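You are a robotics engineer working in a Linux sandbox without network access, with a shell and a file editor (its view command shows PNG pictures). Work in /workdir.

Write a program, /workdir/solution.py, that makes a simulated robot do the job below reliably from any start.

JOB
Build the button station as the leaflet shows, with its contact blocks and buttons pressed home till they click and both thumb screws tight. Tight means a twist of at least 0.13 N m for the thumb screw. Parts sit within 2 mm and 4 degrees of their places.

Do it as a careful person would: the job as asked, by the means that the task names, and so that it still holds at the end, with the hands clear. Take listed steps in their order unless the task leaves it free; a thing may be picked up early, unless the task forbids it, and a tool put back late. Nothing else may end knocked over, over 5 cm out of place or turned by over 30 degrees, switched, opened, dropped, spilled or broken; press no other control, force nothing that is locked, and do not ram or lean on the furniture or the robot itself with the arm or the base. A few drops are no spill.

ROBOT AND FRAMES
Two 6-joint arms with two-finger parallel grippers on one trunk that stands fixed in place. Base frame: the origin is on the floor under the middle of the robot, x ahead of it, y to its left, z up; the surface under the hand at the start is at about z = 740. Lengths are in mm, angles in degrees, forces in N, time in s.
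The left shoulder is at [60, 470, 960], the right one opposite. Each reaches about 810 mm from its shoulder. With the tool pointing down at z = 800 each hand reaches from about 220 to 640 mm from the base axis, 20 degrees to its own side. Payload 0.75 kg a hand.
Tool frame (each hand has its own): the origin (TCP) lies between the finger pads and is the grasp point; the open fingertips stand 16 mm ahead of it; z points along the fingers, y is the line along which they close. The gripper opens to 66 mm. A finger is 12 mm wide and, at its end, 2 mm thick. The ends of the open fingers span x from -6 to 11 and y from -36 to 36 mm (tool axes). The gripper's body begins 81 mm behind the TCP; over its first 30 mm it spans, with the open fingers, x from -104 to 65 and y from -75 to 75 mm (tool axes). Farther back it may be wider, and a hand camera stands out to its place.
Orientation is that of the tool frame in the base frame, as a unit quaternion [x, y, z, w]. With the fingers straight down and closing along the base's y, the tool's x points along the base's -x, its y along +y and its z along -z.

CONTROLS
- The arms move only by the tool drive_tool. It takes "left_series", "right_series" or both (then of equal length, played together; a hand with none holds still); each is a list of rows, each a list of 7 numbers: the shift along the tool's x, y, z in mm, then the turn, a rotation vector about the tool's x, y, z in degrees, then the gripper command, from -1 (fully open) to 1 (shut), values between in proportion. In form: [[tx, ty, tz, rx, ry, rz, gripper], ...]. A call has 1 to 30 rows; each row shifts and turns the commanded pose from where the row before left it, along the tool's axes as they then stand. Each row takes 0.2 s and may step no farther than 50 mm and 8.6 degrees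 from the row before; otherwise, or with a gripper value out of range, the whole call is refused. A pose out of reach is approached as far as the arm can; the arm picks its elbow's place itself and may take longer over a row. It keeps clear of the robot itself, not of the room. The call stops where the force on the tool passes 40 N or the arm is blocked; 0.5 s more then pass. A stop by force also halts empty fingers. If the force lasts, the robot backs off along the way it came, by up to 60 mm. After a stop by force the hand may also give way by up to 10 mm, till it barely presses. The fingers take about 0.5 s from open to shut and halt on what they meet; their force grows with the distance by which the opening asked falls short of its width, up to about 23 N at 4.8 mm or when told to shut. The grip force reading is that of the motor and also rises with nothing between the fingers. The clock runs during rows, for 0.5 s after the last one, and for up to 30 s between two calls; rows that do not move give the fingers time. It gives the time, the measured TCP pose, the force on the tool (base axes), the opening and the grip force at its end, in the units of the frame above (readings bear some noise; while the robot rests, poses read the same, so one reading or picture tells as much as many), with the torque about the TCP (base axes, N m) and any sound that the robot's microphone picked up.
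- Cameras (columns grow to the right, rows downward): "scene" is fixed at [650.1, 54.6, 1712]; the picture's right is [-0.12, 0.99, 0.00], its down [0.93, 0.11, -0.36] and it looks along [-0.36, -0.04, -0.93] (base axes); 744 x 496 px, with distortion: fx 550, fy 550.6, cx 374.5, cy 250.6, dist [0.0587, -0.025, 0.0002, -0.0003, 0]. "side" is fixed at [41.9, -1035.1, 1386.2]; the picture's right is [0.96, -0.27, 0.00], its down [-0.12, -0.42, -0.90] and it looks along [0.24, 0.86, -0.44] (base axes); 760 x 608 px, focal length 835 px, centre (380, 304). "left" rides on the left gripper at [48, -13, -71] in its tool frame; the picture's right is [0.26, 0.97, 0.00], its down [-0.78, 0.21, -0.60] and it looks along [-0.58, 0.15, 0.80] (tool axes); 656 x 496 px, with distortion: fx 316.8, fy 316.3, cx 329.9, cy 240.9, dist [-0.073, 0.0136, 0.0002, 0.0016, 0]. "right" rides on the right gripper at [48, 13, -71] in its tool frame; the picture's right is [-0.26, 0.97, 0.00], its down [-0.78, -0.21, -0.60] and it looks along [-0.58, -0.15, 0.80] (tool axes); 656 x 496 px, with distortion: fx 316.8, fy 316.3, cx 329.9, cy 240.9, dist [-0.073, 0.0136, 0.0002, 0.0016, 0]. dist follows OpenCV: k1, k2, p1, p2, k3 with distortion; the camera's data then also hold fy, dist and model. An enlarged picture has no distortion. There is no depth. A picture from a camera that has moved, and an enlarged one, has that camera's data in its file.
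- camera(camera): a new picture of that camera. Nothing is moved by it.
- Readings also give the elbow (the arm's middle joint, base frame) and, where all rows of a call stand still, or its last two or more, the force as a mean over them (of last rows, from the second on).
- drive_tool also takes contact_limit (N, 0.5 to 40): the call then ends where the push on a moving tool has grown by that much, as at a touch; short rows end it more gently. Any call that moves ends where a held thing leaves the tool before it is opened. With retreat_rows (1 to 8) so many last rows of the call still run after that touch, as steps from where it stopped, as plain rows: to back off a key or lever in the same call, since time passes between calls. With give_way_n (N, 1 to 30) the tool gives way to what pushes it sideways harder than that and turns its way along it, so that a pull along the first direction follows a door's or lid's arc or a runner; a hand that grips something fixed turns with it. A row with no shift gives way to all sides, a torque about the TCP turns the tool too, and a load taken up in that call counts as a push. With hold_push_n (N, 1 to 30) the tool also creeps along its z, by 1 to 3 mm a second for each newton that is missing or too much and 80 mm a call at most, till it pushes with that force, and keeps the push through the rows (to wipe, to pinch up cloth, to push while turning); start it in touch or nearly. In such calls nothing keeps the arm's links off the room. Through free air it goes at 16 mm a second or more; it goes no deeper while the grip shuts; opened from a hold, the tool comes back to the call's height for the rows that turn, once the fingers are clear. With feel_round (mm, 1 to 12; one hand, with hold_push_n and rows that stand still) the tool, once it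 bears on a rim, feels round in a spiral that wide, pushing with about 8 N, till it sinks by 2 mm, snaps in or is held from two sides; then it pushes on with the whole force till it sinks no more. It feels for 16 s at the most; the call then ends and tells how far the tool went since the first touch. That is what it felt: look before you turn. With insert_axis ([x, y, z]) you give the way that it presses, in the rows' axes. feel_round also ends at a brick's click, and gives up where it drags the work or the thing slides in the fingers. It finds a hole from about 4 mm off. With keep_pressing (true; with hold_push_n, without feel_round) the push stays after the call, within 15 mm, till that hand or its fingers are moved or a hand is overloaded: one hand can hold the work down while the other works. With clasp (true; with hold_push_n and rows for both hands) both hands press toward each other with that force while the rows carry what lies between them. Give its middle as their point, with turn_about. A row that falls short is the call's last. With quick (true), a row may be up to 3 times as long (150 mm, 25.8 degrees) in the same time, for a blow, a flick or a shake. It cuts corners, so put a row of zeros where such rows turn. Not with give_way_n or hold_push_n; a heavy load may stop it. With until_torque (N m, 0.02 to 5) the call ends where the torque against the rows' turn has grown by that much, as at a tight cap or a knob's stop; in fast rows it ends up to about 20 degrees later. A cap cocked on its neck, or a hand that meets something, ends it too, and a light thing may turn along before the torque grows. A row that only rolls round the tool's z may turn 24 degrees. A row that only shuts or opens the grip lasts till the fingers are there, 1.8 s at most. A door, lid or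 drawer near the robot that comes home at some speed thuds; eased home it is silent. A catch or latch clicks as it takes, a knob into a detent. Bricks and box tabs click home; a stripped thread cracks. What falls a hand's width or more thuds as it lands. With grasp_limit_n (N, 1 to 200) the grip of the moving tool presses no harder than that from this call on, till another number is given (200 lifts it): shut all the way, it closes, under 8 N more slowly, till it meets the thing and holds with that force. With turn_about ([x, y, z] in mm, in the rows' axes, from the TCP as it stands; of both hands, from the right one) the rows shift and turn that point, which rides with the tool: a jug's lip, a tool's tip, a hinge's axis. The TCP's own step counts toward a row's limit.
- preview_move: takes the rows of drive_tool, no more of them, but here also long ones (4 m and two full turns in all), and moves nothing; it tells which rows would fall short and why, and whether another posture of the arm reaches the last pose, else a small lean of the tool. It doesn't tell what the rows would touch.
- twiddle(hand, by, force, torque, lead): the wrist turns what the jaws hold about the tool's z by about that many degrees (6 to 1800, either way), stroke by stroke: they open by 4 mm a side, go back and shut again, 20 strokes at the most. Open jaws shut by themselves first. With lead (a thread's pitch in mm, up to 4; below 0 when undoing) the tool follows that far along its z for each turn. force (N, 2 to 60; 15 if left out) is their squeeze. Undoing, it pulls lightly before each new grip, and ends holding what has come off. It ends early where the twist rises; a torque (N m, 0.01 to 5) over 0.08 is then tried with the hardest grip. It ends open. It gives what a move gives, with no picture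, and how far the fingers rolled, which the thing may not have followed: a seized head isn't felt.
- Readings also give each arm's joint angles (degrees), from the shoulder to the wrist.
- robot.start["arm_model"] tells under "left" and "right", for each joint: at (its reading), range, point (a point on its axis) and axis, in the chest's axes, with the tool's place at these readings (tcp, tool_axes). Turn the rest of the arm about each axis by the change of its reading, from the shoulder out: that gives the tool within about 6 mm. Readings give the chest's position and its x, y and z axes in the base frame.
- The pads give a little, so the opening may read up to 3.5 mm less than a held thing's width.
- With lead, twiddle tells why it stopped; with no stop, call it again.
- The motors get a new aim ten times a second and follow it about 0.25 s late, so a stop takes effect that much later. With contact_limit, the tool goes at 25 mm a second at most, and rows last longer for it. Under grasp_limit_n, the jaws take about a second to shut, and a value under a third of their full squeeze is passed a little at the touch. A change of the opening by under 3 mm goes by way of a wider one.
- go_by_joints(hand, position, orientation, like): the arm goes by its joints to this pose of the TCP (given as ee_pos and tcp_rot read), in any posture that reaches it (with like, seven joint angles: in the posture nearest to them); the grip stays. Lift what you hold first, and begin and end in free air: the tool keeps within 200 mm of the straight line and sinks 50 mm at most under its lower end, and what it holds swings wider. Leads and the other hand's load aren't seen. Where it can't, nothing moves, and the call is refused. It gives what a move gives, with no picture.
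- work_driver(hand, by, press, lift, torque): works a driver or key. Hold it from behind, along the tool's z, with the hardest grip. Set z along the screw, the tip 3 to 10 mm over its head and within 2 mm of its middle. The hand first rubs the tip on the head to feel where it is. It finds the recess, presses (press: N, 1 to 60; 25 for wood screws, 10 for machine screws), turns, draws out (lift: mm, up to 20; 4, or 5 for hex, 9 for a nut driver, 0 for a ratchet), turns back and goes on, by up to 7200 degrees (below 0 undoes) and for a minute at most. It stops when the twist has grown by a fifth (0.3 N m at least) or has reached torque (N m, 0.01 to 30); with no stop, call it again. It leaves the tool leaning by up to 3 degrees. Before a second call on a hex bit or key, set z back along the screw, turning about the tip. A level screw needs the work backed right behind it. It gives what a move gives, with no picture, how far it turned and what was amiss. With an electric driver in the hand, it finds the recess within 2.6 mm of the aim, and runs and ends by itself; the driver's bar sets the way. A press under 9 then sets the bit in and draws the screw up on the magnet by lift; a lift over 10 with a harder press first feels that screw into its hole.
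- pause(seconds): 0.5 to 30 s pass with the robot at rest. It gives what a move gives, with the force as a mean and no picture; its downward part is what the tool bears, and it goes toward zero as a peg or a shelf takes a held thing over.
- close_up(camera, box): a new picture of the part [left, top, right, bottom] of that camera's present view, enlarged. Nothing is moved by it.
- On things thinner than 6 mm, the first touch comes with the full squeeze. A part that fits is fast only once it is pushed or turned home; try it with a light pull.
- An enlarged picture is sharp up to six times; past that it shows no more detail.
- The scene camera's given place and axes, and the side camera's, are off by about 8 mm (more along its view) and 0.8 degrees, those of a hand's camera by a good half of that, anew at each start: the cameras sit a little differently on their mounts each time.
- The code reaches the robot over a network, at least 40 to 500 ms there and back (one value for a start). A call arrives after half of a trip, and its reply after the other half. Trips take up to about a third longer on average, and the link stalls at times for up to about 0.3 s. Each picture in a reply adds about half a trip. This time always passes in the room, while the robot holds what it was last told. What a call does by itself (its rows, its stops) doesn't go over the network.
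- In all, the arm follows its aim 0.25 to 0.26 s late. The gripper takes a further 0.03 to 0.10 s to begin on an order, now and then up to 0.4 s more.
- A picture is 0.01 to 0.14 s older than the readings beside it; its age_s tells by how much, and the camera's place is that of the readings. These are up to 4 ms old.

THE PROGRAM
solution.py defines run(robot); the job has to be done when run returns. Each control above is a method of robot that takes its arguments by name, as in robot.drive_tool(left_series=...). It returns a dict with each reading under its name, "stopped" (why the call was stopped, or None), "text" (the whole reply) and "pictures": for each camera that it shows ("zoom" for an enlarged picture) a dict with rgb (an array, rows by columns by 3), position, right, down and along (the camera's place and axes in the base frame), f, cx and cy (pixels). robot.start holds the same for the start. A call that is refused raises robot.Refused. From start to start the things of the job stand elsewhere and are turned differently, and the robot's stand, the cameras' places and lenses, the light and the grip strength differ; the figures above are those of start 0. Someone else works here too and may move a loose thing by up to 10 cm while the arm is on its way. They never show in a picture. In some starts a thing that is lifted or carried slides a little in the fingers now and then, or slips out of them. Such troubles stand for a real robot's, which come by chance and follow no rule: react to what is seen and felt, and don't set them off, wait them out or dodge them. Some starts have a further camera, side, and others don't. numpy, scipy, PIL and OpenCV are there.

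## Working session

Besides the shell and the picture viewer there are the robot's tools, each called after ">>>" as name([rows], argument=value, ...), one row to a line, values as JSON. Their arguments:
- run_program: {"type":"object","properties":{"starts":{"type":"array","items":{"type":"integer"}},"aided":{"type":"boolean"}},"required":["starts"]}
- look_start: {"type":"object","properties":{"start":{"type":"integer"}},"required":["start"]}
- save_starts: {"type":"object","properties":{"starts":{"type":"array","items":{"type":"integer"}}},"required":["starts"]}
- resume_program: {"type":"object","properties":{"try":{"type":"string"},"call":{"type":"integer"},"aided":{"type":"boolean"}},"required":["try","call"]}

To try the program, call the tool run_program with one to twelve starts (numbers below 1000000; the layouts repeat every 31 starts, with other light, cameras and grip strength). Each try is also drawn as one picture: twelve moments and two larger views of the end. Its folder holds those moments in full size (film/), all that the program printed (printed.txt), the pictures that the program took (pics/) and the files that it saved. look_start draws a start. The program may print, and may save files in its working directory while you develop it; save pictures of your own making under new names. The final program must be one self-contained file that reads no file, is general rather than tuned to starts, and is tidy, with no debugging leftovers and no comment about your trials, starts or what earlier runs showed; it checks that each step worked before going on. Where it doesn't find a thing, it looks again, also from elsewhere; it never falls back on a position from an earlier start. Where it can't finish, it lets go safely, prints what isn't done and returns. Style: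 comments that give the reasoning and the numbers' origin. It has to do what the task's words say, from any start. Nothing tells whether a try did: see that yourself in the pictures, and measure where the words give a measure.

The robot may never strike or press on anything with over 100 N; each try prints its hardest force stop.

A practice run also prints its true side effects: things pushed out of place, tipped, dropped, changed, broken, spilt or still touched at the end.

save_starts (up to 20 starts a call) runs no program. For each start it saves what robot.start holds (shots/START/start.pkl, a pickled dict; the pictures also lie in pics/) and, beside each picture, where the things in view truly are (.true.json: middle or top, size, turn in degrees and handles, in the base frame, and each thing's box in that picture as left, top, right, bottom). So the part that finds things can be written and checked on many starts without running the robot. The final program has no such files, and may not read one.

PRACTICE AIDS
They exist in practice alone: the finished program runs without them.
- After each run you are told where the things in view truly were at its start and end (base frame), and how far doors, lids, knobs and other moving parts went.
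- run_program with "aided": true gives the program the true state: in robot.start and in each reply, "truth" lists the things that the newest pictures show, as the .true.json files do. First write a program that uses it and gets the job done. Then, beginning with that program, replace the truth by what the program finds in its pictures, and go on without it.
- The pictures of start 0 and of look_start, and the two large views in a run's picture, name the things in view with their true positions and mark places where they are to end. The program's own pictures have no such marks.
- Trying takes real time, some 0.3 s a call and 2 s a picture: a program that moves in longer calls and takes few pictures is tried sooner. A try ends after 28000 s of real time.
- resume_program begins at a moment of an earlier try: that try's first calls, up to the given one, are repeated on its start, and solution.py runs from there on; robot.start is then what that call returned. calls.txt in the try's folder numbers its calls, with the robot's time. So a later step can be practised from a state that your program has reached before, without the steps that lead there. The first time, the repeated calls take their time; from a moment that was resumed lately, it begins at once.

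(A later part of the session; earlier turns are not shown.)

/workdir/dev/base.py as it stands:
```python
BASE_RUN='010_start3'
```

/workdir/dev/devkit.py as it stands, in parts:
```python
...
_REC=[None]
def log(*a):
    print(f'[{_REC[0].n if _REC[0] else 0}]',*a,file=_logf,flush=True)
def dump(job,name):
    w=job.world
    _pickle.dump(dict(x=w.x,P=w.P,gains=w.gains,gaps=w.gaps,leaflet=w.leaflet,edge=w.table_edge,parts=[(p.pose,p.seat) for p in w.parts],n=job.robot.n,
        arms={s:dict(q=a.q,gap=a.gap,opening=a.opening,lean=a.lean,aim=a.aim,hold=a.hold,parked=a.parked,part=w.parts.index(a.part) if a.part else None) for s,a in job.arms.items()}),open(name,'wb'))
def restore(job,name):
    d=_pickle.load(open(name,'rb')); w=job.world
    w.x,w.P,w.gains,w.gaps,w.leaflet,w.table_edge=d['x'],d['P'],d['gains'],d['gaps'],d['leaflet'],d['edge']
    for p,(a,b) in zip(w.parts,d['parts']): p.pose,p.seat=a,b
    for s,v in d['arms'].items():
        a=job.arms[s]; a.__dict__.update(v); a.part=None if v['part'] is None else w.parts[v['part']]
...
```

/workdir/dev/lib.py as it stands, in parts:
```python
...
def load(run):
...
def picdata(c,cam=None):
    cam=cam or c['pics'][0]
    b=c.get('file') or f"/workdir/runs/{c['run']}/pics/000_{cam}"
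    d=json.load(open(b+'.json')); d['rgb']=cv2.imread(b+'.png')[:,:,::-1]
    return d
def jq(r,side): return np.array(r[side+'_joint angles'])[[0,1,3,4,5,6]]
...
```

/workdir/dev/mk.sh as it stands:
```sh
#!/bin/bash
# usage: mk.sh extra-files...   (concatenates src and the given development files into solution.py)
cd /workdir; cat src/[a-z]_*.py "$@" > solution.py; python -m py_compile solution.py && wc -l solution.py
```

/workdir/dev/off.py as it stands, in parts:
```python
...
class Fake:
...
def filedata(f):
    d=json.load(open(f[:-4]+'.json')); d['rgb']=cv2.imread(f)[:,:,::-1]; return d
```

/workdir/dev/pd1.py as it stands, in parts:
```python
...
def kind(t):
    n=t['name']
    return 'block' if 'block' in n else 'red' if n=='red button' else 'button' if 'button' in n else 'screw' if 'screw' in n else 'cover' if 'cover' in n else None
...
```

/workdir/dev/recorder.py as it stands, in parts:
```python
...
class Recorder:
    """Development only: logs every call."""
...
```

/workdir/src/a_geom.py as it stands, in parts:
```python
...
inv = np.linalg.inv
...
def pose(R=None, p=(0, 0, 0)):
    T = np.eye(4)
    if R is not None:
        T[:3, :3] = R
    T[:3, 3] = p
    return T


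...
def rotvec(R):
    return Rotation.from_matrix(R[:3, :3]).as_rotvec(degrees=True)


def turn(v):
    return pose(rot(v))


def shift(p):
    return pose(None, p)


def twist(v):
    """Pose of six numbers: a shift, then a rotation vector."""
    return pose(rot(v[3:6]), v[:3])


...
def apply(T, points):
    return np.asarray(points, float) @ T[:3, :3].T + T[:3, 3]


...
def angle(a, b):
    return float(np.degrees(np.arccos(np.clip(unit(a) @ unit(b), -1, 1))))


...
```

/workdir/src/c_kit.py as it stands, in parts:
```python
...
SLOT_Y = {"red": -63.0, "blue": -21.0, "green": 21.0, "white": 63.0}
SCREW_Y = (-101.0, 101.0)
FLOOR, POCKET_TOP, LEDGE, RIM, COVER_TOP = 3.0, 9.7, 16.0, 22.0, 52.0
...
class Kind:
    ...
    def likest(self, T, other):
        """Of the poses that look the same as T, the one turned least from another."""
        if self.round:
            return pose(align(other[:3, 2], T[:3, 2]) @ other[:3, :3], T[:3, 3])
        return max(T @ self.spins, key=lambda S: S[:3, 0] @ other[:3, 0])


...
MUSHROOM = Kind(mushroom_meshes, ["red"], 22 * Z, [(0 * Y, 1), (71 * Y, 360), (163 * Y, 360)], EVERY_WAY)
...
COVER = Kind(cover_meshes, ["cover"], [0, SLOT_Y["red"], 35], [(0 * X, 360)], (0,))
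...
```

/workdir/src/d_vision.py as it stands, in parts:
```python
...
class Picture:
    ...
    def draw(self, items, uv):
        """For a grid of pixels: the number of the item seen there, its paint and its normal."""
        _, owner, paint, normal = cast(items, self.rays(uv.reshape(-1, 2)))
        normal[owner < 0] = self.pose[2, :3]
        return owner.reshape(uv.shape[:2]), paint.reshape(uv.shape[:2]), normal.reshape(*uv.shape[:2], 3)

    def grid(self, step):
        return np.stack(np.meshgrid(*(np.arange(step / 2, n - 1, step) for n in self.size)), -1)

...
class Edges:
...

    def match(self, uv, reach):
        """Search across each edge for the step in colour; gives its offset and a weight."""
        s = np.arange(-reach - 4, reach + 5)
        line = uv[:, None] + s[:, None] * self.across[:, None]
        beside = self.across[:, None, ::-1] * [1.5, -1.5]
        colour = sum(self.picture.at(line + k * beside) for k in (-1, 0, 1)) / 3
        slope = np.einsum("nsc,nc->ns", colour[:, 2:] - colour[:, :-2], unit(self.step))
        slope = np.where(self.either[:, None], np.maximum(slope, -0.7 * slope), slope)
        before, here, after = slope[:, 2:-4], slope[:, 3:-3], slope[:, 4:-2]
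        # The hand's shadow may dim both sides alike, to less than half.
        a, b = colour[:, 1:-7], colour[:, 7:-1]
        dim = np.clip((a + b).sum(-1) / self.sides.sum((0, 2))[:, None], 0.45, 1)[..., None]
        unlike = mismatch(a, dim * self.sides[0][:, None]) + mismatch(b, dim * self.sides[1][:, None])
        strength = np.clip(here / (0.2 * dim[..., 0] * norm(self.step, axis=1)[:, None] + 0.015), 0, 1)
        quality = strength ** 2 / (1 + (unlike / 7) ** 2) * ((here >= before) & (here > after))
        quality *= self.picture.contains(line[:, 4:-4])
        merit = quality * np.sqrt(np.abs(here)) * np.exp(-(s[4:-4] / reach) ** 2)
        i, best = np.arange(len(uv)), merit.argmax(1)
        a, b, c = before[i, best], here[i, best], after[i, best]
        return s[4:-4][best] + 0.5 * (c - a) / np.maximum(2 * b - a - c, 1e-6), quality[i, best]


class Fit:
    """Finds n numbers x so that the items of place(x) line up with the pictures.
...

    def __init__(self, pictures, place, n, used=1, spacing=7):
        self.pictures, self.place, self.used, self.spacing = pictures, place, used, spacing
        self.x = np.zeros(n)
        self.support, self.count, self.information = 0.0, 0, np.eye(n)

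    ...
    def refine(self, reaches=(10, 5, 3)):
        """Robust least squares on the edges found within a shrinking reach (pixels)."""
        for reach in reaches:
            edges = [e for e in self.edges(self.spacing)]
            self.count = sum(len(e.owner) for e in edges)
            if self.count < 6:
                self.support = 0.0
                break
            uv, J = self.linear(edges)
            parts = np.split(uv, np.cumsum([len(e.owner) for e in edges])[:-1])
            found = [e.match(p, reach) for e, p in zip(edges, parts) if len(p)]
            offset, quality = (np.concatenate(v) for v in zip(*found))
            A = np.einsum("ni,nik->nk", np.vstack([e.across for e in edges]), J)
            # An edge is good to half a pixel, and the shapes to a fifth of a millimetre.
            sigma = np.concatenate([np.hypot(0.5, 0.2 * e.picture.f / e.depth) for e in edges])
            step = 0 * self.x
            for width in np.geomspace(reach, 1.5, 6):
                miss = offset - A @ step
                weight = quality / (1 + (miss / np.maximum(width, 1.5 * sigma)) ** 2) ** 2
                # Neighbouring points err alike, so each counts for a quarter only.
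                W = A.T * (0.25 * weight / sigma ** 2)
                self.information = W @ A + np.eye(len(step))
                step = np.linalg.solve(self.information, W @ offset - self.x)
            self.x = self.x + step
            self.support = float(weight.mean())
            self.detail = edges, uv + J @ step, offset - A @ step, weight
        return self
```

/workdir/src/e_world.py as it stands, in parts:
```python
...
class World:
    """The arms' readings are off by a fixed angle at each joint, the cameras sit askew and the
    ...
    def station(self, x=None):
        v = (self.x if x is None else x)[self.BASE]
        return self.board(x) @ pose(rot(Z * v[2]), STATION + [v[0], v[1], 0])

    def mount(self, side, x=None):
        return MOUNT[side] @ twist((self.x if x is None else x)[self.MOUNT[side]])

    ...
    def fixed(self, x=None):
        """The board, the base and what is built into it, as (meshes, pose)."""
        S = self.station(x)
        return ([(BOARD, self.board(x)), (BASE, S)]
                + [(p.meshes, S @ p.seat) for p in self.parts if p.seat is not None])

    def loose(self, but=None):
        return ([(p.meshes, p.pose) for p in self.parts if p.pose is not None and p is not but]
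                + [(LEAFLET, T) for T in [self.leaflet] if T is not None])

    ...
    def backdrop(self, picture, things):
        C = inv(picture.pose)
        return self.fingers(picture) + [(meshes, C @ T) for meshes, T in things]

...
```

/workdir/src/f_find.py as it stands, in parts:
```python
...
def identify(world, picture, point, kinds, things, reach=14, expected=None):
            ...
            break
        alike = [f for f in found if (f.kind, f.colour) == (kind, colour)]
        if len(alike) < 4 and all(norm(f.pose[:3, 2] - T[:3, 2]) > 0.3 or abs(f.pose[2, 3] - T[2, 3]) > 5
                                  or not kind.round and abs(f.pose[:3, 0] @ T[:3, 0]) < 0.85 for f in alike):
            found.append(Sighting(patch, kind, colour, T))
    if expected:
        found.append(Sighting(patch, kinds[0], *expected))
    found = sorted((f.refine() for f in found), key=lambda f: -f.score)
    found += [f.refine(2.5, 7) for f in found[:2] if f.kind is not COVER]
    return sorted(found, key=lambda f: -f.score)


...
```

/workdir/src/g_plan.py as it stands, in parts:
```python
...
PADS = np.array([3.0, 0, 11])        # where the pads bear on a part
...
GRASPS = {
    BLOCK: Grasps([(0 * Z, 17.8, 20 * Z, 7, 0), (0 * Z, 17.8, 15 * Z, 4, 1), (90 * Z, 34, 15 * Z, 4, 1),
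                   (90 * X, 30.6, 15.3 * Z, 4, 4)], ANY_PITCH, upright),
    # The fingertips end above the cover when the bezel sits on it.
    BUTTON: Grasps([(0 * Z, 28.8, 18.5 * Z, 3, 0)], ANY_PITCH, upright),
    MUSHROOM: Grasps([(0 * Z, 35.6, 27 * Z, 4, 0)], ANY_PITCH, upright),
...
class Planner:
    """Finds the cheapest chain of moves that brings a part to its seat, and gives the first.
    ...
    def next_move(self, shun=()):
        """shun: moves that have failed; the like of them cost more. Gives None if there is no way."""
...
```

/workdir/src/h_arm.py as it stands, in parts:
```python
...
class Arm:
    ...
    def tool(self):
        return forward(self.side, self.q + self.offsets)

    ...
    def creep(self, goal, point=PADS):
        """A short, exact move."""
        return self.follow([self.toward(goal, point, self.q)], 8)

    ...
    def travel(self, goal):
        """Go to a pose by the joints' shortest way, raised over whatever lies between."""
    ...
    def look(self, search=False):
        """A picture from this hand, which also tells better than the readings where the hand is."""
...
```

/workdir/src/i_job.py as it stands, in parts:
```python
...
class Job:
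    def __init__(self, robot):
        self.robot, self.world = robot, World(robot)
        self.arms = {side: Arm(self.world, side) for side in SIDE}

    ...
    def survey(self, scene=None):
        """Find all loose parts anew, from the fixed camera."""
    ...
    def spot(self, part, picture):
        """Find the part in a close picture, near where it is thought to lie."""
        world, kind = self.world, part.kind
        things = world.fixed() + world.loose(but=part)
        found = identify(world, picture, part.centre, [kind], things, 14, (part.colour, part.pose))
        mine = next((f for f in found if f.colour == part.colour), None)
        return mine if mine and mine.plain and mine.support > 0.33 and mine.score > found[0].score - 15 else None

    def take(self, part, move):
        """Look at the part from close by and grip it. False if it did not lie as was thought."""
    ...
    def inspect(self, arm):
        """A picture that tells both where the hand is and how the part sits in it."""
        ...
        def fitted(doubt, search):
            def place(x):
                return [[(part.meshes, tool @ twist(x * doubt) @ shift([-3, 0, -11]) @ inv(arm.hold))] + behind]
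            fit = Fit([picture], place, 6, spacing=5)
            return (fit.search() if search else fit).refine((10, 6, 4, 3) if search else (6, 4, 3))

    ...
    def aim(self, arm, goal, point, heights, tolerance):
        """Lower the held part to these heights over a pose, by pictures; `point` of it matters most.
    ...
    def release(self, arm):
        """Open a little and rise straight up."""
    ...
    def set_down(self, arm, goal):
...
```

```bash
cd /workdir; cut -c1-170 runs/015_start3/log.txt; cat dev/mont.py; ls runs/015_start3/pics/*.png | tail -12
```

```text
[0] cover right True 5.591095924377441 tilt 24.9404064842296 25.000000000245752
[2] learn right  True sup 0.67 n 547 chi 2.7 moved [-0.2 -0.1 -0.  -0.1  0.1 -0. ] board [458.7 -34.5  -0.1  -0.1  -0.1  -0. ] 0.3s
[6] take off [-1.2  1.3  0.3  0.9 -0.3  0.2]
[7] took True 57.3
[9] learn right  True sup 0.69 n 174 chi 2.8 moved [ 0.5 -0.1  0.4  0.   0.   0. ] board [458.6 -34.5  -0.1  -0.1  -0.1  -0. ] 0.3s
[9] aim [  5.4   4.5 -18.1] [ 1.1 -0.4  0.5] sup 0.80 n 437 [ 0.1 -0.4  0.4 -1.  -0.   0.1]
[11] learn right  True sup 0.69 n 153 chi 0.3 moved [ 0.2 -0.  -0.1  0.   0.   0. ] board [458.7 -34.5  -0.1  -0.1  -0.1  -0. ] 0.2s
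[11] aim [  0.5  -0.8 -16.6] [-0.4  1.1 -0. ] sup 0.81 n 437 [-0.   0.1 -0.  -0.5  0.1 -0.1]
[13] learn right  True sup 0.67 n 142 chi 0.4 moved [ 0.3  0.  -0.1  0.   0.   0. ] board [458.7 -34.5  -0.1  -0.1  -0.1  -0. ] 0.4s
[13] aim [-1.6 -0.5 -5.7] [-0.3  1.6 -0.2] sup 0.80 n 437 [ 0.   0.  -0.  -0.1  0.  -0. ]
[15] learn right  True sup 0.68 n 144 chi 0.1 moved [ 0.1 -0.  -0.2  0.   0.   0. ] board [458.7 -34.5  -0.1  -0.1  -0.1  -0. ] 0.2s
[15] aim [-0.5 -0.6 -5.2] [-0.3  1.4  0. ] sup 0.81 n 437 [ 0.  0. -0. -0.  0. -0.]
[17] learn right  True sup 0.64 n 146 chi 0.5 moved [ 0.  -0.   0.5 -0.  -0.   0. ] board [458.7 -34.5  -0.1  -0.1  -0.1  -0. ] 0.1s
[17] entered cover [ 1.3  1.3  1.   0.   0.  -0. ]  e [ 0.3 -0.1  0.3 -0.1  0.4  0.7] sup 0.81
[21] learn right  True sup 0.77 n 418 chi 12.1 moved [-0.2 -0.1  1.4 -0.1 -0.  -0. ] board [459.3 -34.   -0.2   0.6   0.    0. ] 0.3s
[21] red button right True 0.00029828856349922717 tilt 0.03492435780445921 0.00011459665254114654
[23] learn right  True sup 0.77 n 440 chi 20.2 moved [-0.3  0.4 -0.4  0.  -0.3 -0.2] board [459.6 -34.5  -0.1   0.6   1.    0. ] 0.2s
[27] take off [ 0.9  0.5  1.  -1.2  0.5 -0.1]
[28] took True 34.3
[30] learn right  True sup 0.81 n 366 chi 1.5 moved [ 0.  -0.2 -0.  -0.  -0.1 -0. ] board [459.7 -34.3  -0.1   0.6   1.    0. ] 0.3s
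[30] aim [  0.8   4.3 -25.5] [5.2 2.5 0.3] sup 0.26 n 123 [ 0.2 -0.1 -0.6 -0.   0.7 -0. ]
[32] learn right  True sup 0.79 n 381 chi 1.0 moved [ 0.1 -0.   0.1 -0.  -0.  -0.1] board [459.8 -34.3  -0.1   0.6   1.1   0. ] 0.3s
[32] aim [ -4.4   0.5 -15.1] [0.1 0.7 0.1] sup 0.28 n 123 [ 0.   0.  -0.1 -0.   0.1 -0. ]
[34] learn right  True sup 0.80 n 335 chi 0.5 moved [-0.1  0.1  0.2 -0.  -0.  -0. ] board [459.9 -34.3  -0.1   0.5   1.1   0. ] 0.3s
[34] aim [ 0.5  0.3 -2.5] [ 0.4 -0.7 -0.1] sup 0.24 n 124 [ 0.1  0.  -0.2 -0.1  0.2 -0. ]
[36] learn right  True sup 0.74 n 324 chi 15.5 moved [-0.5  0.8  0.5 -0.  -0.   0. ] board [459.9 -34.5  -0.1   0.5   1.    0.1] 0.3s
import sys, cv2, numpy as np
# usage: mont.py out cols scale files...
out=sys.argv[1]; cols=int(sys.argv[2]); sc=float(sys.argv[3])
ims=[]
for f in sys.argv[4:]:
    im=cv2.imread(f)
    im=cv2.resize(im,None,fx=sc,fy=sc,interpolation=cv2.INTER_AREA if sc<1 else cv2.INTER_CUBIC)
    cv2.putText(im,f.split('/')[-1][:-4],(3,14),0,0.5,(0,255,255),1)
    ims.append(im)
h=max(i.shape[0] for i in ims); w=max(i.shape[1] for i in ims)
rows=(len(ims)+cols-1)//cols
S=np.zeros((rows*h,cols*w,3),np.uint8)
for k,im in enumerate(ims):
    S[k//cols*h:k//cols*h+im.shape[0],k%cols*w:k%cols*w+im.shape[1]]=im
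cv2.imwrite(out,S)
runs/015_start3/pics/047_right.png
runs/015_start3/pics/055_right.png
runs/015_start3/pics/057_right.png
runs/015_start3/pics/060_right.png
runs/015_start3/pics/062_right.png
runs/015_start3/pics/064_right.png
runs/015_start3/pics/069_right.png
runs/015_start3/pics/072_right.png
runs/015_start3/pics/080_right.png
runs/015_start3/pics/082_right.png
runs/015_start3/pics/084_right.png
runs/015_start3/pics/087_right.png
```

```bash
cd /workdir; P=runs/015_start3/pics; python dev/mont.py view/a.png 2 0.9 $P/060_right.png $P/064_right.png $P/084_right.png $P/087_right.png; grep -o 'heard[^"]*' runs/015_start3/calls.jsonl | cut -c1-60
```

```text
heard: snap
heard
```

View /workdir/view/a.png

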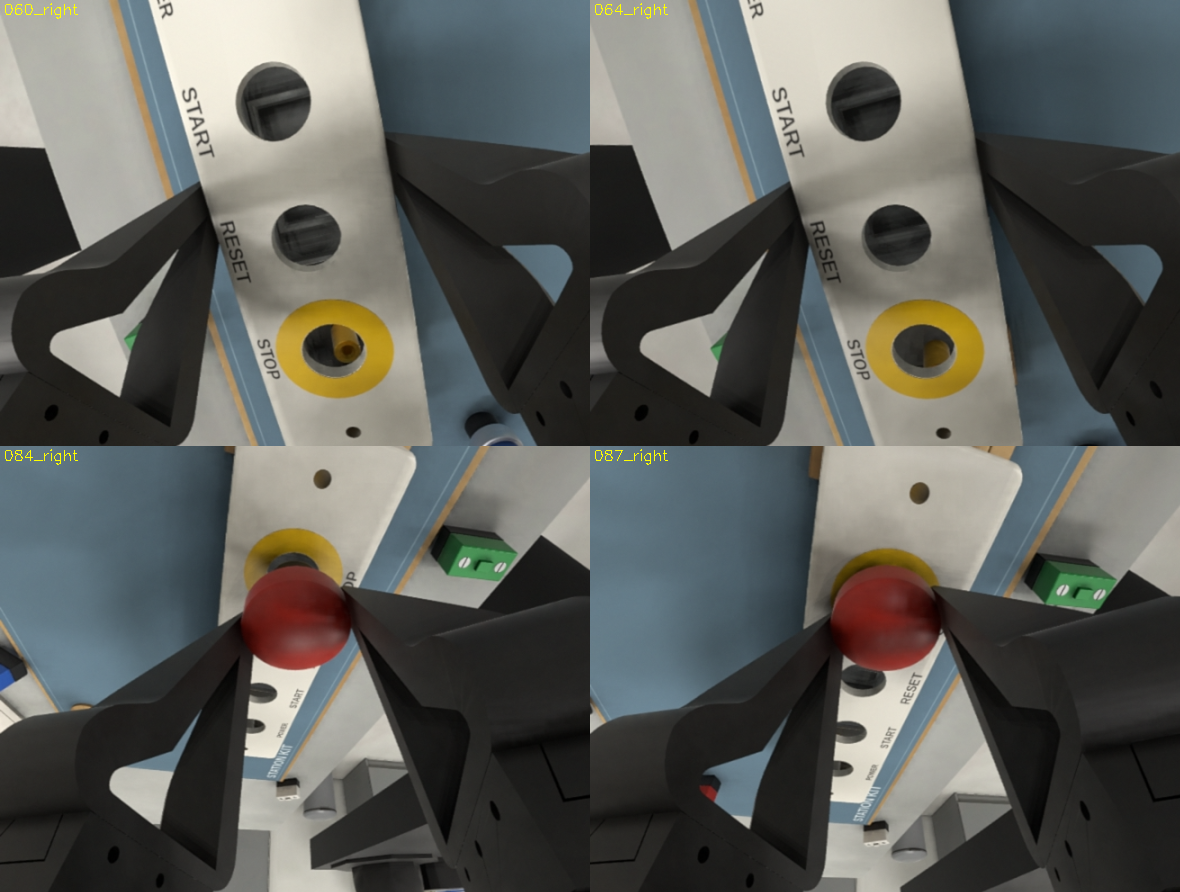

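```bash
cd /workdir; export OMP_NUM_THREADS=1; cat dev/off.py | head -30; cat > dev/ih.py <<'EOF'
exec(open('/workdir/dev/off.py').read().split("if __name__")[0])
EOF
sed -n 1,200p dev/lib.py | grep -n "def " 
```

```text
exec(open('/workdir/dev/lib.py').read())
class Fake:
    n=0
    start={f'{s}_{k}':v for s in SIDE for k,v in (('joint angles',[0.]*7),('finger_gap',66))}
    def camera(self,camera): return {'pictures':{camera:self.data}}
os.chdir('/tmp'); exec(open('/workdir/dev/devkit.py').read()); os.chdir('/workdir')
def log(*a): print(*a)
def filedata(f):
    d=json.load(open(f[:-4]+'.json')); d['rgb']=cv2.imread(f)[:,:,::-1]; return d
5:def draw(fit, k=0, scale=1):
15:def grid(ims, cols, name='/workdir/view/a.png', sc=1):
22:def bgr(rgb): return (np.clip(rgb, 0, 1) * 255).astype(np.uint8)[:, :, ::-1].copy()
23:def load(run):
33:def picdata(c,cam=None):
38:def jq(r,side): return np.array(r[side+'_joint angles'])[[0,1,3,4,5,6]]
39:def rp(r,side): return pose(Rotation.from_quat(r[side+'_tcp_rot']).as_matrix(),r[side+'_ee_pos'])
40:def sources(meshes, local):
49:def dims_step(fits, make, D, keys, item=0, prior=1.0):
69:def survey(p, items, step=9):
73:def mat_gain(p,items):
77:def boardpose(c,L):
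81:def dims_multi(fits, make, D, keys, prior=1.0):
83:    def verts(D): return [np.vstack([m.points for m in M]) for M in make(D)]
```

```bash
cd /workdir; export OMP_NUM_THREADS=1; cat >> dev/devkit.py <<'EOF'
import os as _os
_JOB=[None]; _init=Job.__init__
def _init2(self,robot): _init(self,robot); _JOB[0]=self
Job.__init__=_init2
_shoot=World.shoot
def _shoot2(self,camera,box=None):
    if _REC[0] and _JOB[0]: _os.makedirs('snap',exist_ok=True); dump(_JOB[0],f'snap/{_REC[0].n+1}.pkl')
    return _shoot(self,camera,box)
World.shoot=_shoot2
EOF
cat >> dev/off.py <<'EOF'
def at_call(run,n):
    """The job as it was just before picture call n, with a robot that gives that picture."""
    L=load(run); c=[c for c in L if c['n']==n][0]; f=Fake(); f.data=picdata(c); job=Job(f)
    restore(job,f'/workdir/runs/{run}/snap/{n}.pkl'); return job,job.arms.get(c['pics'][0])
def crop(fit,scale=3,half=110):
    im=draw(fit,0,scale); c=(np.median(fit.detail[1],0)*scale).astype(int); h=half*scale
    im=cv2.copyMakeBorder(im,h,h,h,h,0); return im[c[1]:c[1]+2*h,c[0]:c[0]+2*h]
EOF
cat > /tmp/a.py <<'EOF'
exec(open('/workdir/dev/off.py').read())
f=Fake(); job=Job(f); restore(job,'runs/015_start3/after_cover.pkl'); arm=job.arms['right']; w=job.world
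p=w.buttons[0]; arm.part=p; p.pose=None; arm.hold=GRASPS[MUSHROOM].poses[36]; print(arm.hold); w.gaps['right']=34.3
ims=[]
for n in ('080','084'):
    f.data=filedata(f'runs/015_start3/pics/{n}_right.png'); arm.hold=GRASPS[MUSHROOM].poses[36]@shift([.9,0,1])
    job.inspect(arm); print(job.last.support,job.last.x); ims.append(crop(job.last,3,90))
grid(ims,2)
EOF
python /tmp/a.py
```

```text
[[-1.   0.   0.   3.2]
 [ 0.   1.   0.   0. ]
 [-0.   0.  -1.  39. ]
 [ 0.   0.   0.   1. ]]
learn right  True sup 0.80 n 365 chi 8.1 moved [-0.2  0.1 -0.4 -0.1 -0.2 -0.1] board [459.6 -33.5  -0.1   0.6   0.1   0. ] 0.2s
0.2526231998439707 [ 0.13 -0.15 -0.58 -0.04  0.64  0.02]
learn right  True sup 0.79 n 336 chi 1.0 moved [-0.1  0.1  0.2 -0.  -0.1 -0. ] board [459.7 -33.5  -0.1   0.6   0.1   0. ] 0.2s
0.24619396538063945 [ 0.16 -0.07 -0.61 -0.13  0.67 -0.02]
```

View /workdir/view/a.png

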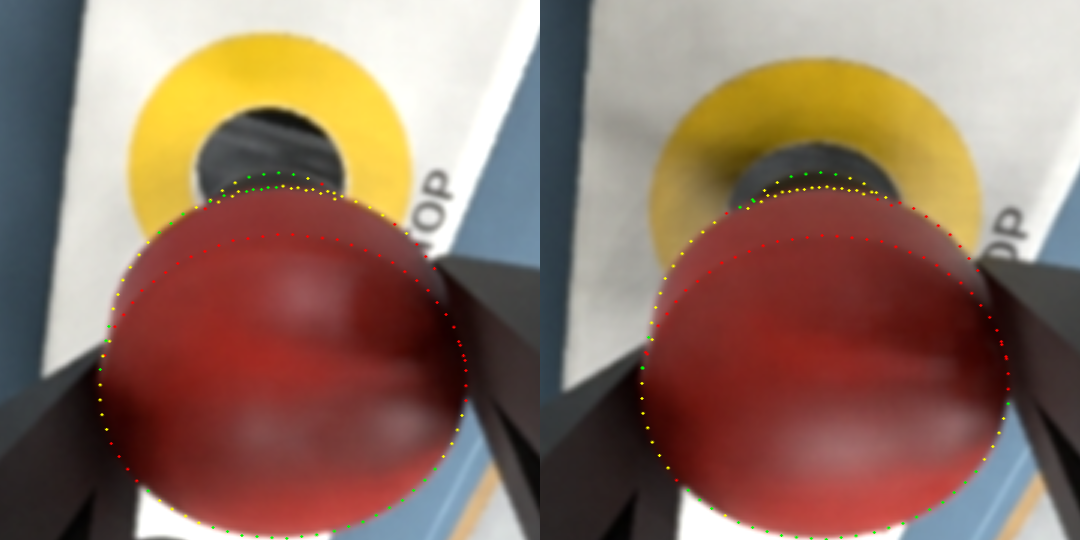

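```bash
cd /workdir; export OMP_NUM_THREADS=1; cat > /tmp/a.py <<'EOF'
exec(open('/workdir/dev/off.py').read())
f=Fake(); job=Job(f); restore(job,'runs/015_start3/after_cover.pkl'); arm=job.arms['right']; w=job.world
p=w.buttons[0]; arm.part=p; p.pose=None; w.gaps['right']=34.3
ims=[]
f.data=filedata(f'runs/015_start3/pics/080_right.png'); H=GRASPS[MUSHROOM].poses[36]@shift([.9,0,1]); arm.hold=H
picture=arm.look(); tool=inv(w.mount('right'))@shift(PADS); behind=w.backdrop(picture,w.fixed()+w.loose())
for pv in (-3,0,3,6):
    doubt=np.array([2,.3,2,.3,.01,.3])
    fit=Fit([picture],lambda x:[[(p.meshes,tool@twist(x*doubt+[0,0,0,0,pv,0])@shift(-PADS)@inv(H))]+behind],6,spacing=5).refine((10,6,4,3))
    print(pv,fit.support,fit.x*doubt); ims.append(crop(fit,2,90))
grid(ims,4)
EOF
python /tmp/a.py
```

```text
learn right  True sup 0.80 n 365 chi 8.1 moved [-0.2  0.1 -0.4 -0.1 -0.2 -0.1] board [459.6 -33.5  -0.1   0.6   0.1   0. ] 0.3s
-3 0.1609878429410291 [-0.01 -0.15 -0.03 -0.    0.    0.  ]
0 0.20364126597048832 [ 0.09 -0.14 -0.62 -0.01  0.    0.  ]
3 0.21932048063564313 [ 0.35 -0.1  -1.45 -0.02  0.    0.  ]
6 0.241342345825407 [ 0.36 -0.04 -2.    0.   -0.    0.  ]
```

View /workdir/view/a.png

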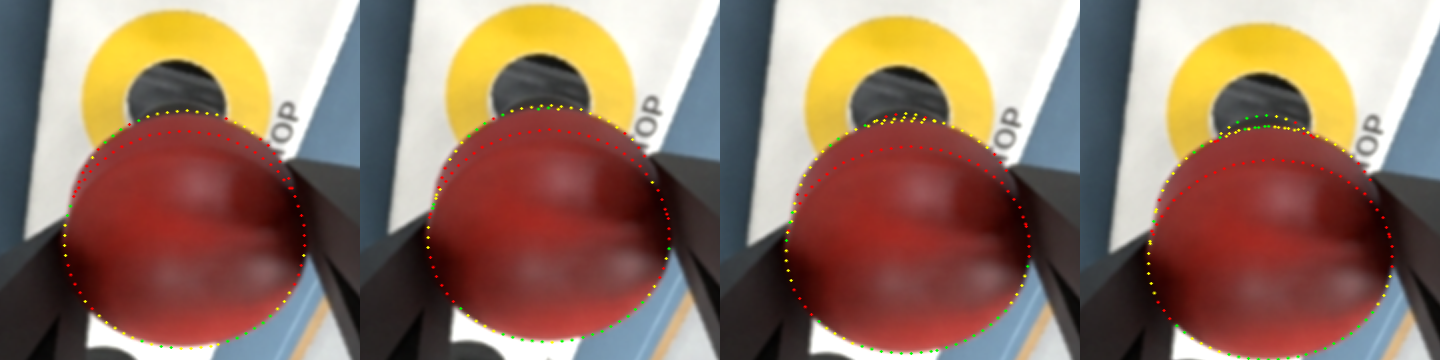

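```bash
cd /workdir; export OMP_NUM_THREADS=1; cat > /tmp/a.py <<'EOF'
exec(open('/workdir/dev/off.py').read())
f=Fake(); job=Job(f); restore(job,'runs/015_start3/after_cover.pkl'); arm=job.arms['right']; w=job.world
p=w.buttons[0]; P0=p.pose; p.pose=None; w.gaps['right']=34.3
ims=[]
f.data=filedata(f'runs/015_start3/pics/087_right.png')
picture=arm.look(); behind=w.backdrop(picture,w.fixed()+w.loose()); T=w.station()@shift([0,-63,38])
doubt=np.array([.5,.5,1,.1,.1,.1])
fit=Fit([picture],lambda x:[[(p.meshes,inv(picture.pose)@T@twist(x*doubt))]+behind],6,spacing=5).refine((6,4,3))
print(fit.support,fit.x*doubt, rotvec(inv(picture.pose@inv(w.mount('right')))@T@turn(180*Y)),(inv(T)@picture.pose@inv(w.mount('right'))).round(2)); ims.append(crop(fit,3,90))
f.data=filedata(f'runs/015_start3/pics/072_right.png'); w.gaps['right']=66
picture=arm.look(); p.pose=P0; s=job.spot(p,picture); print(s.support,s.fit.x,angle(s.pose[:3,2],Z),s.pose[:3,3]); ims.append(crop(s.fit,5,54))
grid(ims,4)
EOF
python /tmp/a.py
```

```text
learn right  True sup 0.69 n 364 chi 13.3 moved [-0.3  0.7  0.1 -0.  -0.1  0. ] board [459.  -34.5  -0.2   0.6  -0.1   0.1] 0.3s
0.11593824018720134 [ 0.43 -0.04 -0.6   0.    0.01  0.  ] [  5.65   2.07 119.83] [[ 0.5  -0.87 -0.06 -0.34]
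 [-0.86 -0.5   0.07  1.89]
 [-0.09  0.01 -1.   35.21]
 [ 0.    0.    0.    1.  ]]
learn right  True sup 0.75 n 440 chi 22.6 moved [ 0.1 -0.2 -0.5  0.  -0.2 -0.2] board [459.4 -34.9  -0.1   0.5   0.7   0.1] 0.3s
0.659870374195822 [-0.07  0.38 -0.61  0.86  0.13 -0.02] 6.071684696639456 [ 398.06 -184.97  747.04]
```

View /workdir/view/a.png

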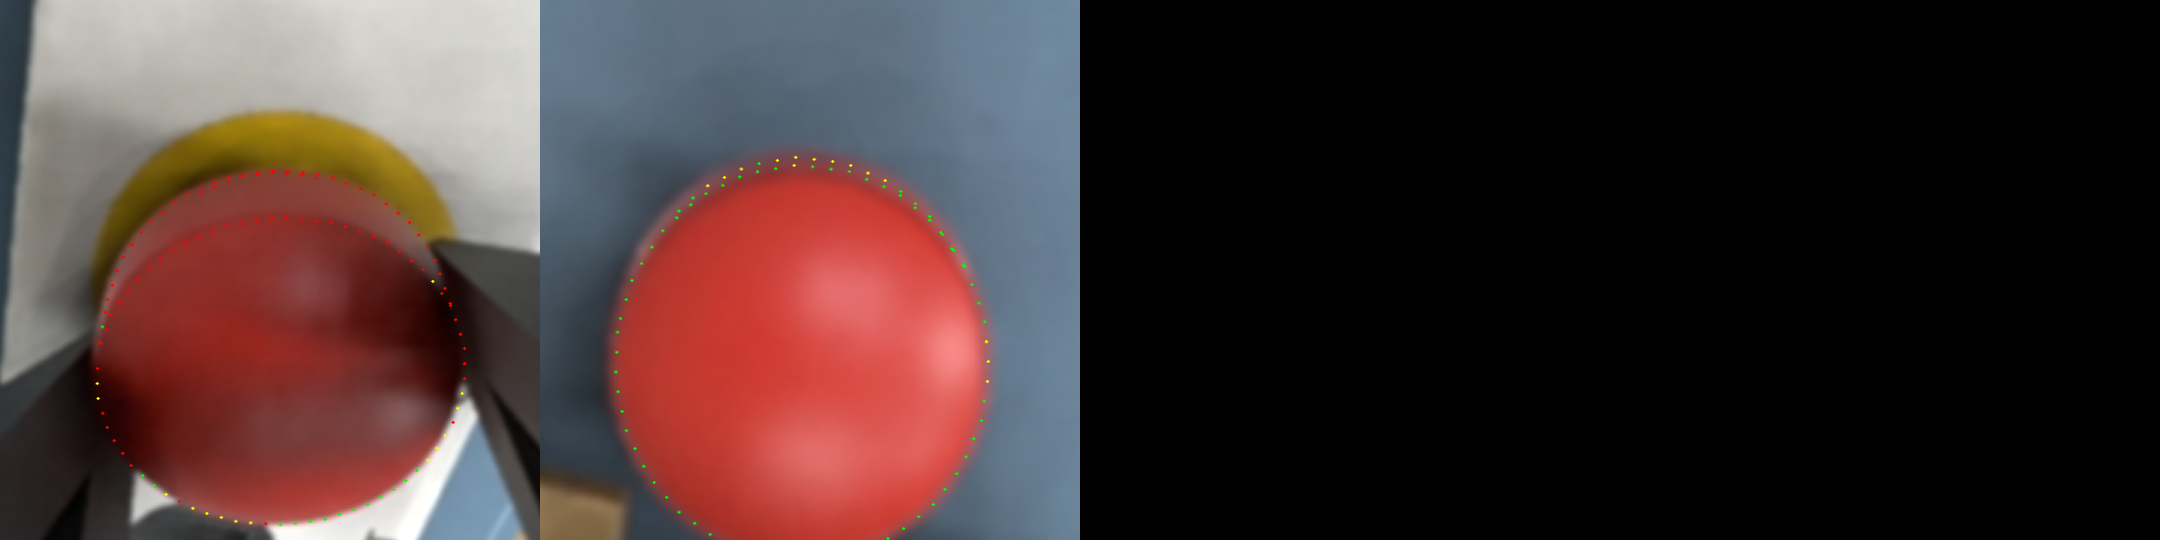

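```bash
cd /workdir; python - <<'EOF'
s=open('src/d_vision.py').read()
s=s.replace("def match(self, uv, reach):","def match(self, uv, reach, tolerance):").replace("(unlike / 7) ** 2","(unlike / tolerance) ** 2")
s=s.replace('''    def __init__(self, pictures, place, n, used=1, spacing=7):
        self.pictures, self.place, self.used, self.spacing = pictures, place, used, spacing
''','''    def __init__(self, pictures, place, n, used=1, spacing=7, tolerance=7):
        self.pictures, self.place, self.used, self.spacing = pictures, place, used, spacing
        self.tolerance = tolerance      # of the colours' mismatch
''').replace("e.match(p, reach)","e.match(p, reach, self.tolerance)")
open('src/d_vision.py','w').write(s)
s=open('src/f_find.py').read()
s=s.replace('''    found += [f.refine(2.5, 7) for f in found[:2] if f.kind is not COVER]
''','''    # A part may be propped on something, unless it stands on a round end.
    found += [f.refine(2.5, 7) for f in found[:2]
              if f.kind is not COVER and not (f.kind.round and abs(f.pose[2, 2]) > 0.99)]
''')
open('src/f_find.py','w').write(s)
s=open('src/i_job.py').read()
s=s.replace("fit = Fit([picture], place, 6, spacing=5)","fit = Fit([picture], place, 6, spacing=5, tolerance=22)")
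open('src/i_job.py','w').write(s)
EOF
cat > dev/x5.py <<'EOF'

def simple(job,part,seat,final):
    w=job.world
    for _ in range(5):
        if part.pose is None: job.survey()
        m=Planner(w,part,w.station()@seat).next_move()
        if not m: log('skip',part.name); return
        log(part.name,m.side,m.final,round(m.total,1),'tilt',round(angle(m.take[:3,2],-Z)),round(angle(m.put[:3,2],-Z)))
        ok=job.take(part,m); arm=job.arms[m.side]; log('took',ok,arm.gap)
        if not ok: continue
        if m.final:
            final(arm,part.kind.likest(seat,inv(w.station())@m.goal)); break
        job.set_down(arm,m.goal)
    arm.look(); dump(job,f'after_{part.name.split()[0]}.pkl')

def run(robot):
    robot=_REC[0]=Recorder(robot); job=Job(robot); w=job.world
    restore(job,'/workdir/runs/%s/world.pkl'%BASE_RUN)
    simple(job,w.cover,shift(LEDGE*Z),job.enter)
    def screw_in(arm,seat):
        part=arm.part
        def at(z): return w.station()@shift((z-seat[2,3])*Z)@seat
        arm.travel(at(COVER_TOP+22)@arm.hold)
        err=job.aim(arm,lambda: at(COVER_TOP),0*Z,[11,3],0.6)
        P=apply(inv(arm.hold),0*Z)
        for z in (COVER_TOP-4,COVER_TOP-16,25,20):
            arm.creep(err@at(z)@arm.hold,P); job.log_enter(arm,shift((z-seat[2,3])*Z)@seat)
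        job.release(arm); part.seat=shift([0,seat[1,3],21])
    for part,y in zip(w.screws,SCREW_Y):
        simple(job,part,shift([0,y,22]),screw_in)
    for part in w.buttons[:2]: simple(job,part,shift([0,SLOT_Y[part.colour],COVER_TOP-14]),job.enter)
EOF
dev/mk.sh dev/recorder.py dev/devkit.py dev/base.py dev/x5.py
```

```text
1795 solution.py
```

>>> resume_program(try="010_start3", call=30)

```text
start 3: the program crashed; ended at 210 s after 63 calls; force stops 0; side effects: bs screw is still touched; picture: runs/016_start3/film.png
truly, at the start (base frame, mm): station cover middle [530.0, -30.0, 767.0], turned -90.0 degrees; white contact block middle [303.0, 302.0, 755.0], turned -59.0 degrees; green contact block middle [293.0, -107.0, 755.0], turned -81.0 degrees; blue contact block middle [610.0, 67.0, 760.0], turned -100.0 degrees; red contact block middle [523.0, 182.0, 764.0], turned 106.0 degrees; white button middle [592.0, -283.0, 763.0], turned -2.0 degrees; green button middle [398.0, -257.0, 763.0], turned 138.0 degrees; blue button middle [471.0, -224.0, 763.0], turned -56.0 degrees; red button middle [395.0, -183.0, 767.0], turned 33.0 degrees; thumb screw middle [418.0, 130.0, 759.0], turned -38.0 degrees; thumb screw middle [339.0, -235.0, 759.0], turned 51.0 degrees; station base middle [395.0, -21.0, 760.0], turned -90.0 degrees; station kit board middle [455.0, -30.0, 767.0], turned -90.0 degrees; button station leaflet middle [765.0, -5.0, 873.0], turned -82.0 degrees
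truly, at the end (base frame, mm): station cover middle [395.0, -31.0, 783.0], turned -90.0 degrees; white contact block middle [303.0, 302.0, 755.0], turned -59.0 degrees; green contact block middle [293.0, -107.0, 755.0], turned -81.0 degrees; blue contact block middle [610.0, 67.0, 760.0], turned -100.0 degrees; red contact block middle [523.0, 182.0, 764.0], turned 106.0 degrees; white button middle [592.0, -283.0, 763.0], turned -2.0 degrees; green button middle [398.0, -257.0, 763.0], turned 138.0 degrees; blue button middle [471.0, -224.0, 763.0], turned -56.0 degrees; red button middle [395.0, -183.0, 767.0], turned 33.0 degrees; thumb screw middle [418.0, 130.0, 759.0], turned -38.0 degrees; thumb screw middle [301.0, -244.0, 751.0], turned -110.0 degrees; station base middle [395.0, -22.0, 760.0], turned -90.0 degrees; station kit board middle [455.0, -30.0, 767.0], turned -90.0 degrees; button station leaflet middle [765.0, -5.0, 873.0], turned -82.0 degrees
Traceback (most recent call last):
  File "solution.py", line 1794, in run
    simple(job,part,shift([0,y,22]),screw_in)
    ~~~~~~^^^^^^^^^^^^^^^^^^^^^^^^^^^^^^^^^^^
  File "solution.py", line 1777, in simple
    job.set_down(arm,m.goal)
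    ~~~~~~~~~~~~^^^^^^^^^^^^
  File "solution.py", line 1664, in set_down
    arm.travel(shift(25 * Z) @ goal @ arm.hold)
    ~~~~~~~~~~^^^^^^^^^^^^^^^^^^^^^^^^^^^^^^^^^
  File "solution.py", line 1407, in travel
    raise Trouble(f"the {self.side} arm cannot reach where it has to go")
<run_path>.Trouble: the left arm cannot reach where it has to go
```

```bash
cd /workdir; cut -c1-170 runs/016_start3/log.txt | grep -v "learn.*True" | tail -n +7; python - <<'EOF'
exec(open('/workdir/dev/lib.py').read())
L=load('016_start3'); print(' '.join(f"{c['n']}:{c['file'].split('/')[-1]}" for c in L if c.get('file')))
EOF
```

```text
[15] aim [-1.8 -1.9 -4.5] [-0.3 -0.4  0. ] sup 0.83 n 432 [-0.  0.  0.  0.  0.  0.]
[17] aim [ 1.1  2.  -4.2] [ 0.7 -1.1  0.2] sup 0.83 n 432 [ 0. -0.  0.  0.  0.  0.]
[19] aim [-0.3 -0.4 -4.2] [ 0.2 -0.7  0.2] sup 0.84 n 432 [0. 0. 0. 0. 0. 0.]
[21] entered cover [ 1.1  1.8  1.9  0.1 -0.6  0.2]  e [ 0.2 -0.2  0.6 -0.1 -0.1 -0. ] sup 0.85
[25] first thumb screw right True 8.6 tilt 25 65
[28] learn right  False sup 0.60 n 105 chi 10.5 moved [ 0. -0. -0. -0. -0.  0.] board [459.  -34.1  -0.2   0.2   0.1   0.2] 0.2s
[32] take off [-0.5  0.8  1.2 -0.4 -0.4  0.1]
[33] took True 18.1
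[35] aim [  0.1   1.5 -18.6] [ 0.6  0.3 -0. ] sup 0.85 n 51 [-0.3 -0.3  0.7  0.1 -0.1  0.4]
[37] aim [ -1.    0.1 -12.2] [ 0.2  0.6 -0. ] sup 0.83 n 51 [-0.  -0.  -0.1 -0.  -0.2 -0.1]
[39] aim [-0.6 -0.2 -3.2] [-0.1  1.   0. ] sup 0.81 n 52 [ 0.  -0.1  0.1 -0.  -0.1 -0.1]
[41] aim [ 2.2  0.4 -1.8] [ 0.3  0.  -0. ] sup 0.83 n 52 [ 0.  0.  0. -0. -0.  0.]
[43] aim [-0.2  0.3 -4.2] [ 0.5  0.7 -0. ] sup 0.83 n 52 [ 0.   0.   0.  -0.  -0.1  0. ]
[45] entered first thumb screw [ 0.2  0.8 -0.3 -0.3  1.1 -0. ]  e [-0.  -0.9  3.  -0.8 -0.6 -0.7] sup 0.78
[47] entered first thumb screw [ 0.2  0.8 11.4 -0.3  1.1 -0.1]  e [-0.  -1.9  2.9 -0.2  0.3  0.3] sup 0.78
[49] entered first thumb screw [ 1.3 -0.1 13.2 -0.7  1.6 -0.2]  e [ 0.5 -4.4  4.9 -0.6  0.1  0.5] sup 0.74
[51] entered first thumb screw [ 1.3 -0.  18.1 -2.   1.8 -0.1]  e [  0.5 -12.   15.6  -3.3  -4.2  -4.8] sup 0.72
[55] second thumb screw left False 14.6 tilt 15 15
[62] take off [ 0.2 -0.4 -0.4 -0.3  0.3 -0. ]
[63] took True 18.0
2:048_right 9:056_right 11:059_right 13:061_right 15:063_right 17:066_right 19:068_right 21:070_right 25:075_right 28:079_right 35:087_right 37:089_right 39:092_right 41:094_right 43:096_right 45:098_right 47:100_right 49:103_right 51:105_right 55:109_right 58:113_left
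```

```bash
cd /workdir; P=runs/016_start3/pics; python dev/mont.py view/a.png 3 0.72 $P/079_right.png $P/087_right.png $P/096_right.png $P/098_right.png $P/105_right.png $P/109_right.png;  python - <<'EOF'
exec(open('/workdir/dev/lib.py').read())
L=load('016_start3')
for c in L[40:56]:
    if c['call']=='drive_tool': r=c['r']; print(c['n'],jq(r,'right'),r['right_force'],r['right_ee_pos'],r['right_finger_gap'],r['stopped'],[l for l in r['text'].split('\n') if 'heard' in l or 'short' in l])
EOF
```

```text
40 [ 26.5  70.6  30.5  55.6 124.3  56. ] [-4.1, -1.3, 0.5] [418.7, -139.4, 875.7] 18.1 None []
42 [ 26.4  70.6  29.6  55.5 124.5  56.5] [-2.6, -0.2, -1.4] [420.6, -139.4, 878.4] 18.1 None []
44 [ 26.5  70.6  31.1  54.4 123.5  54.3] [-4.1, -1.9, 1.1] [419.5, -139.7, 869.9] 18.1 None []
46 [ 26.5  70.6  31.1  54.4 123.4  54.3] [-1.7, -0.6, 0.4] [419.5, -139.6, 869.6] 18.1 None ['right hand out of reach, approached as far as the arm can: row 1 (row 1: joint 2 at its end (1 is at the shoulder); short by 7.0 mm and 0.0 degrees)']
48 [ 26.6  70.2  33.4  53.2 121.4  52.2] [6.1, 3.1, 10.3] [418.1, -138.2, 860.1] 18.1 None ['right hand out of reach, approached as far as the arm can: row 3 (row 3: joint 2 at its end (1 is at the shoulder); short by 8.0 mm and 0.0 degrees)']
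50 [ 26.4  69.1  35.6  52.8 120.4  50.1] [-1.2, 0.1, 13.1] [417.7, -138.9, 859.8] 18.1 None ['right hand out of reach, approached as far as the arm can: row 2 (row 2: joint 2 at its end (1 is at the shoulder); short by 7.0 mm and 1.0 degrees)']
52 [ 26.7  62.1  43.9  51.6 118.4  48.9] [9.2, 4.1, -2.3] [409.2, -140.6, 886.0] 18.1 None []
53 [ 26.7  62.   44.3  51.4 118.3  48.7] [8.0, 3.9, -2.7] [408.8, -141.3, 885.5] 30.1 None []
54 [ 26.7  58.4  41.3  53.8 122.6  53.9] [6.7, 3.4, -1.6] [410.0, -142.1, 936.3] 30.1 None []
```

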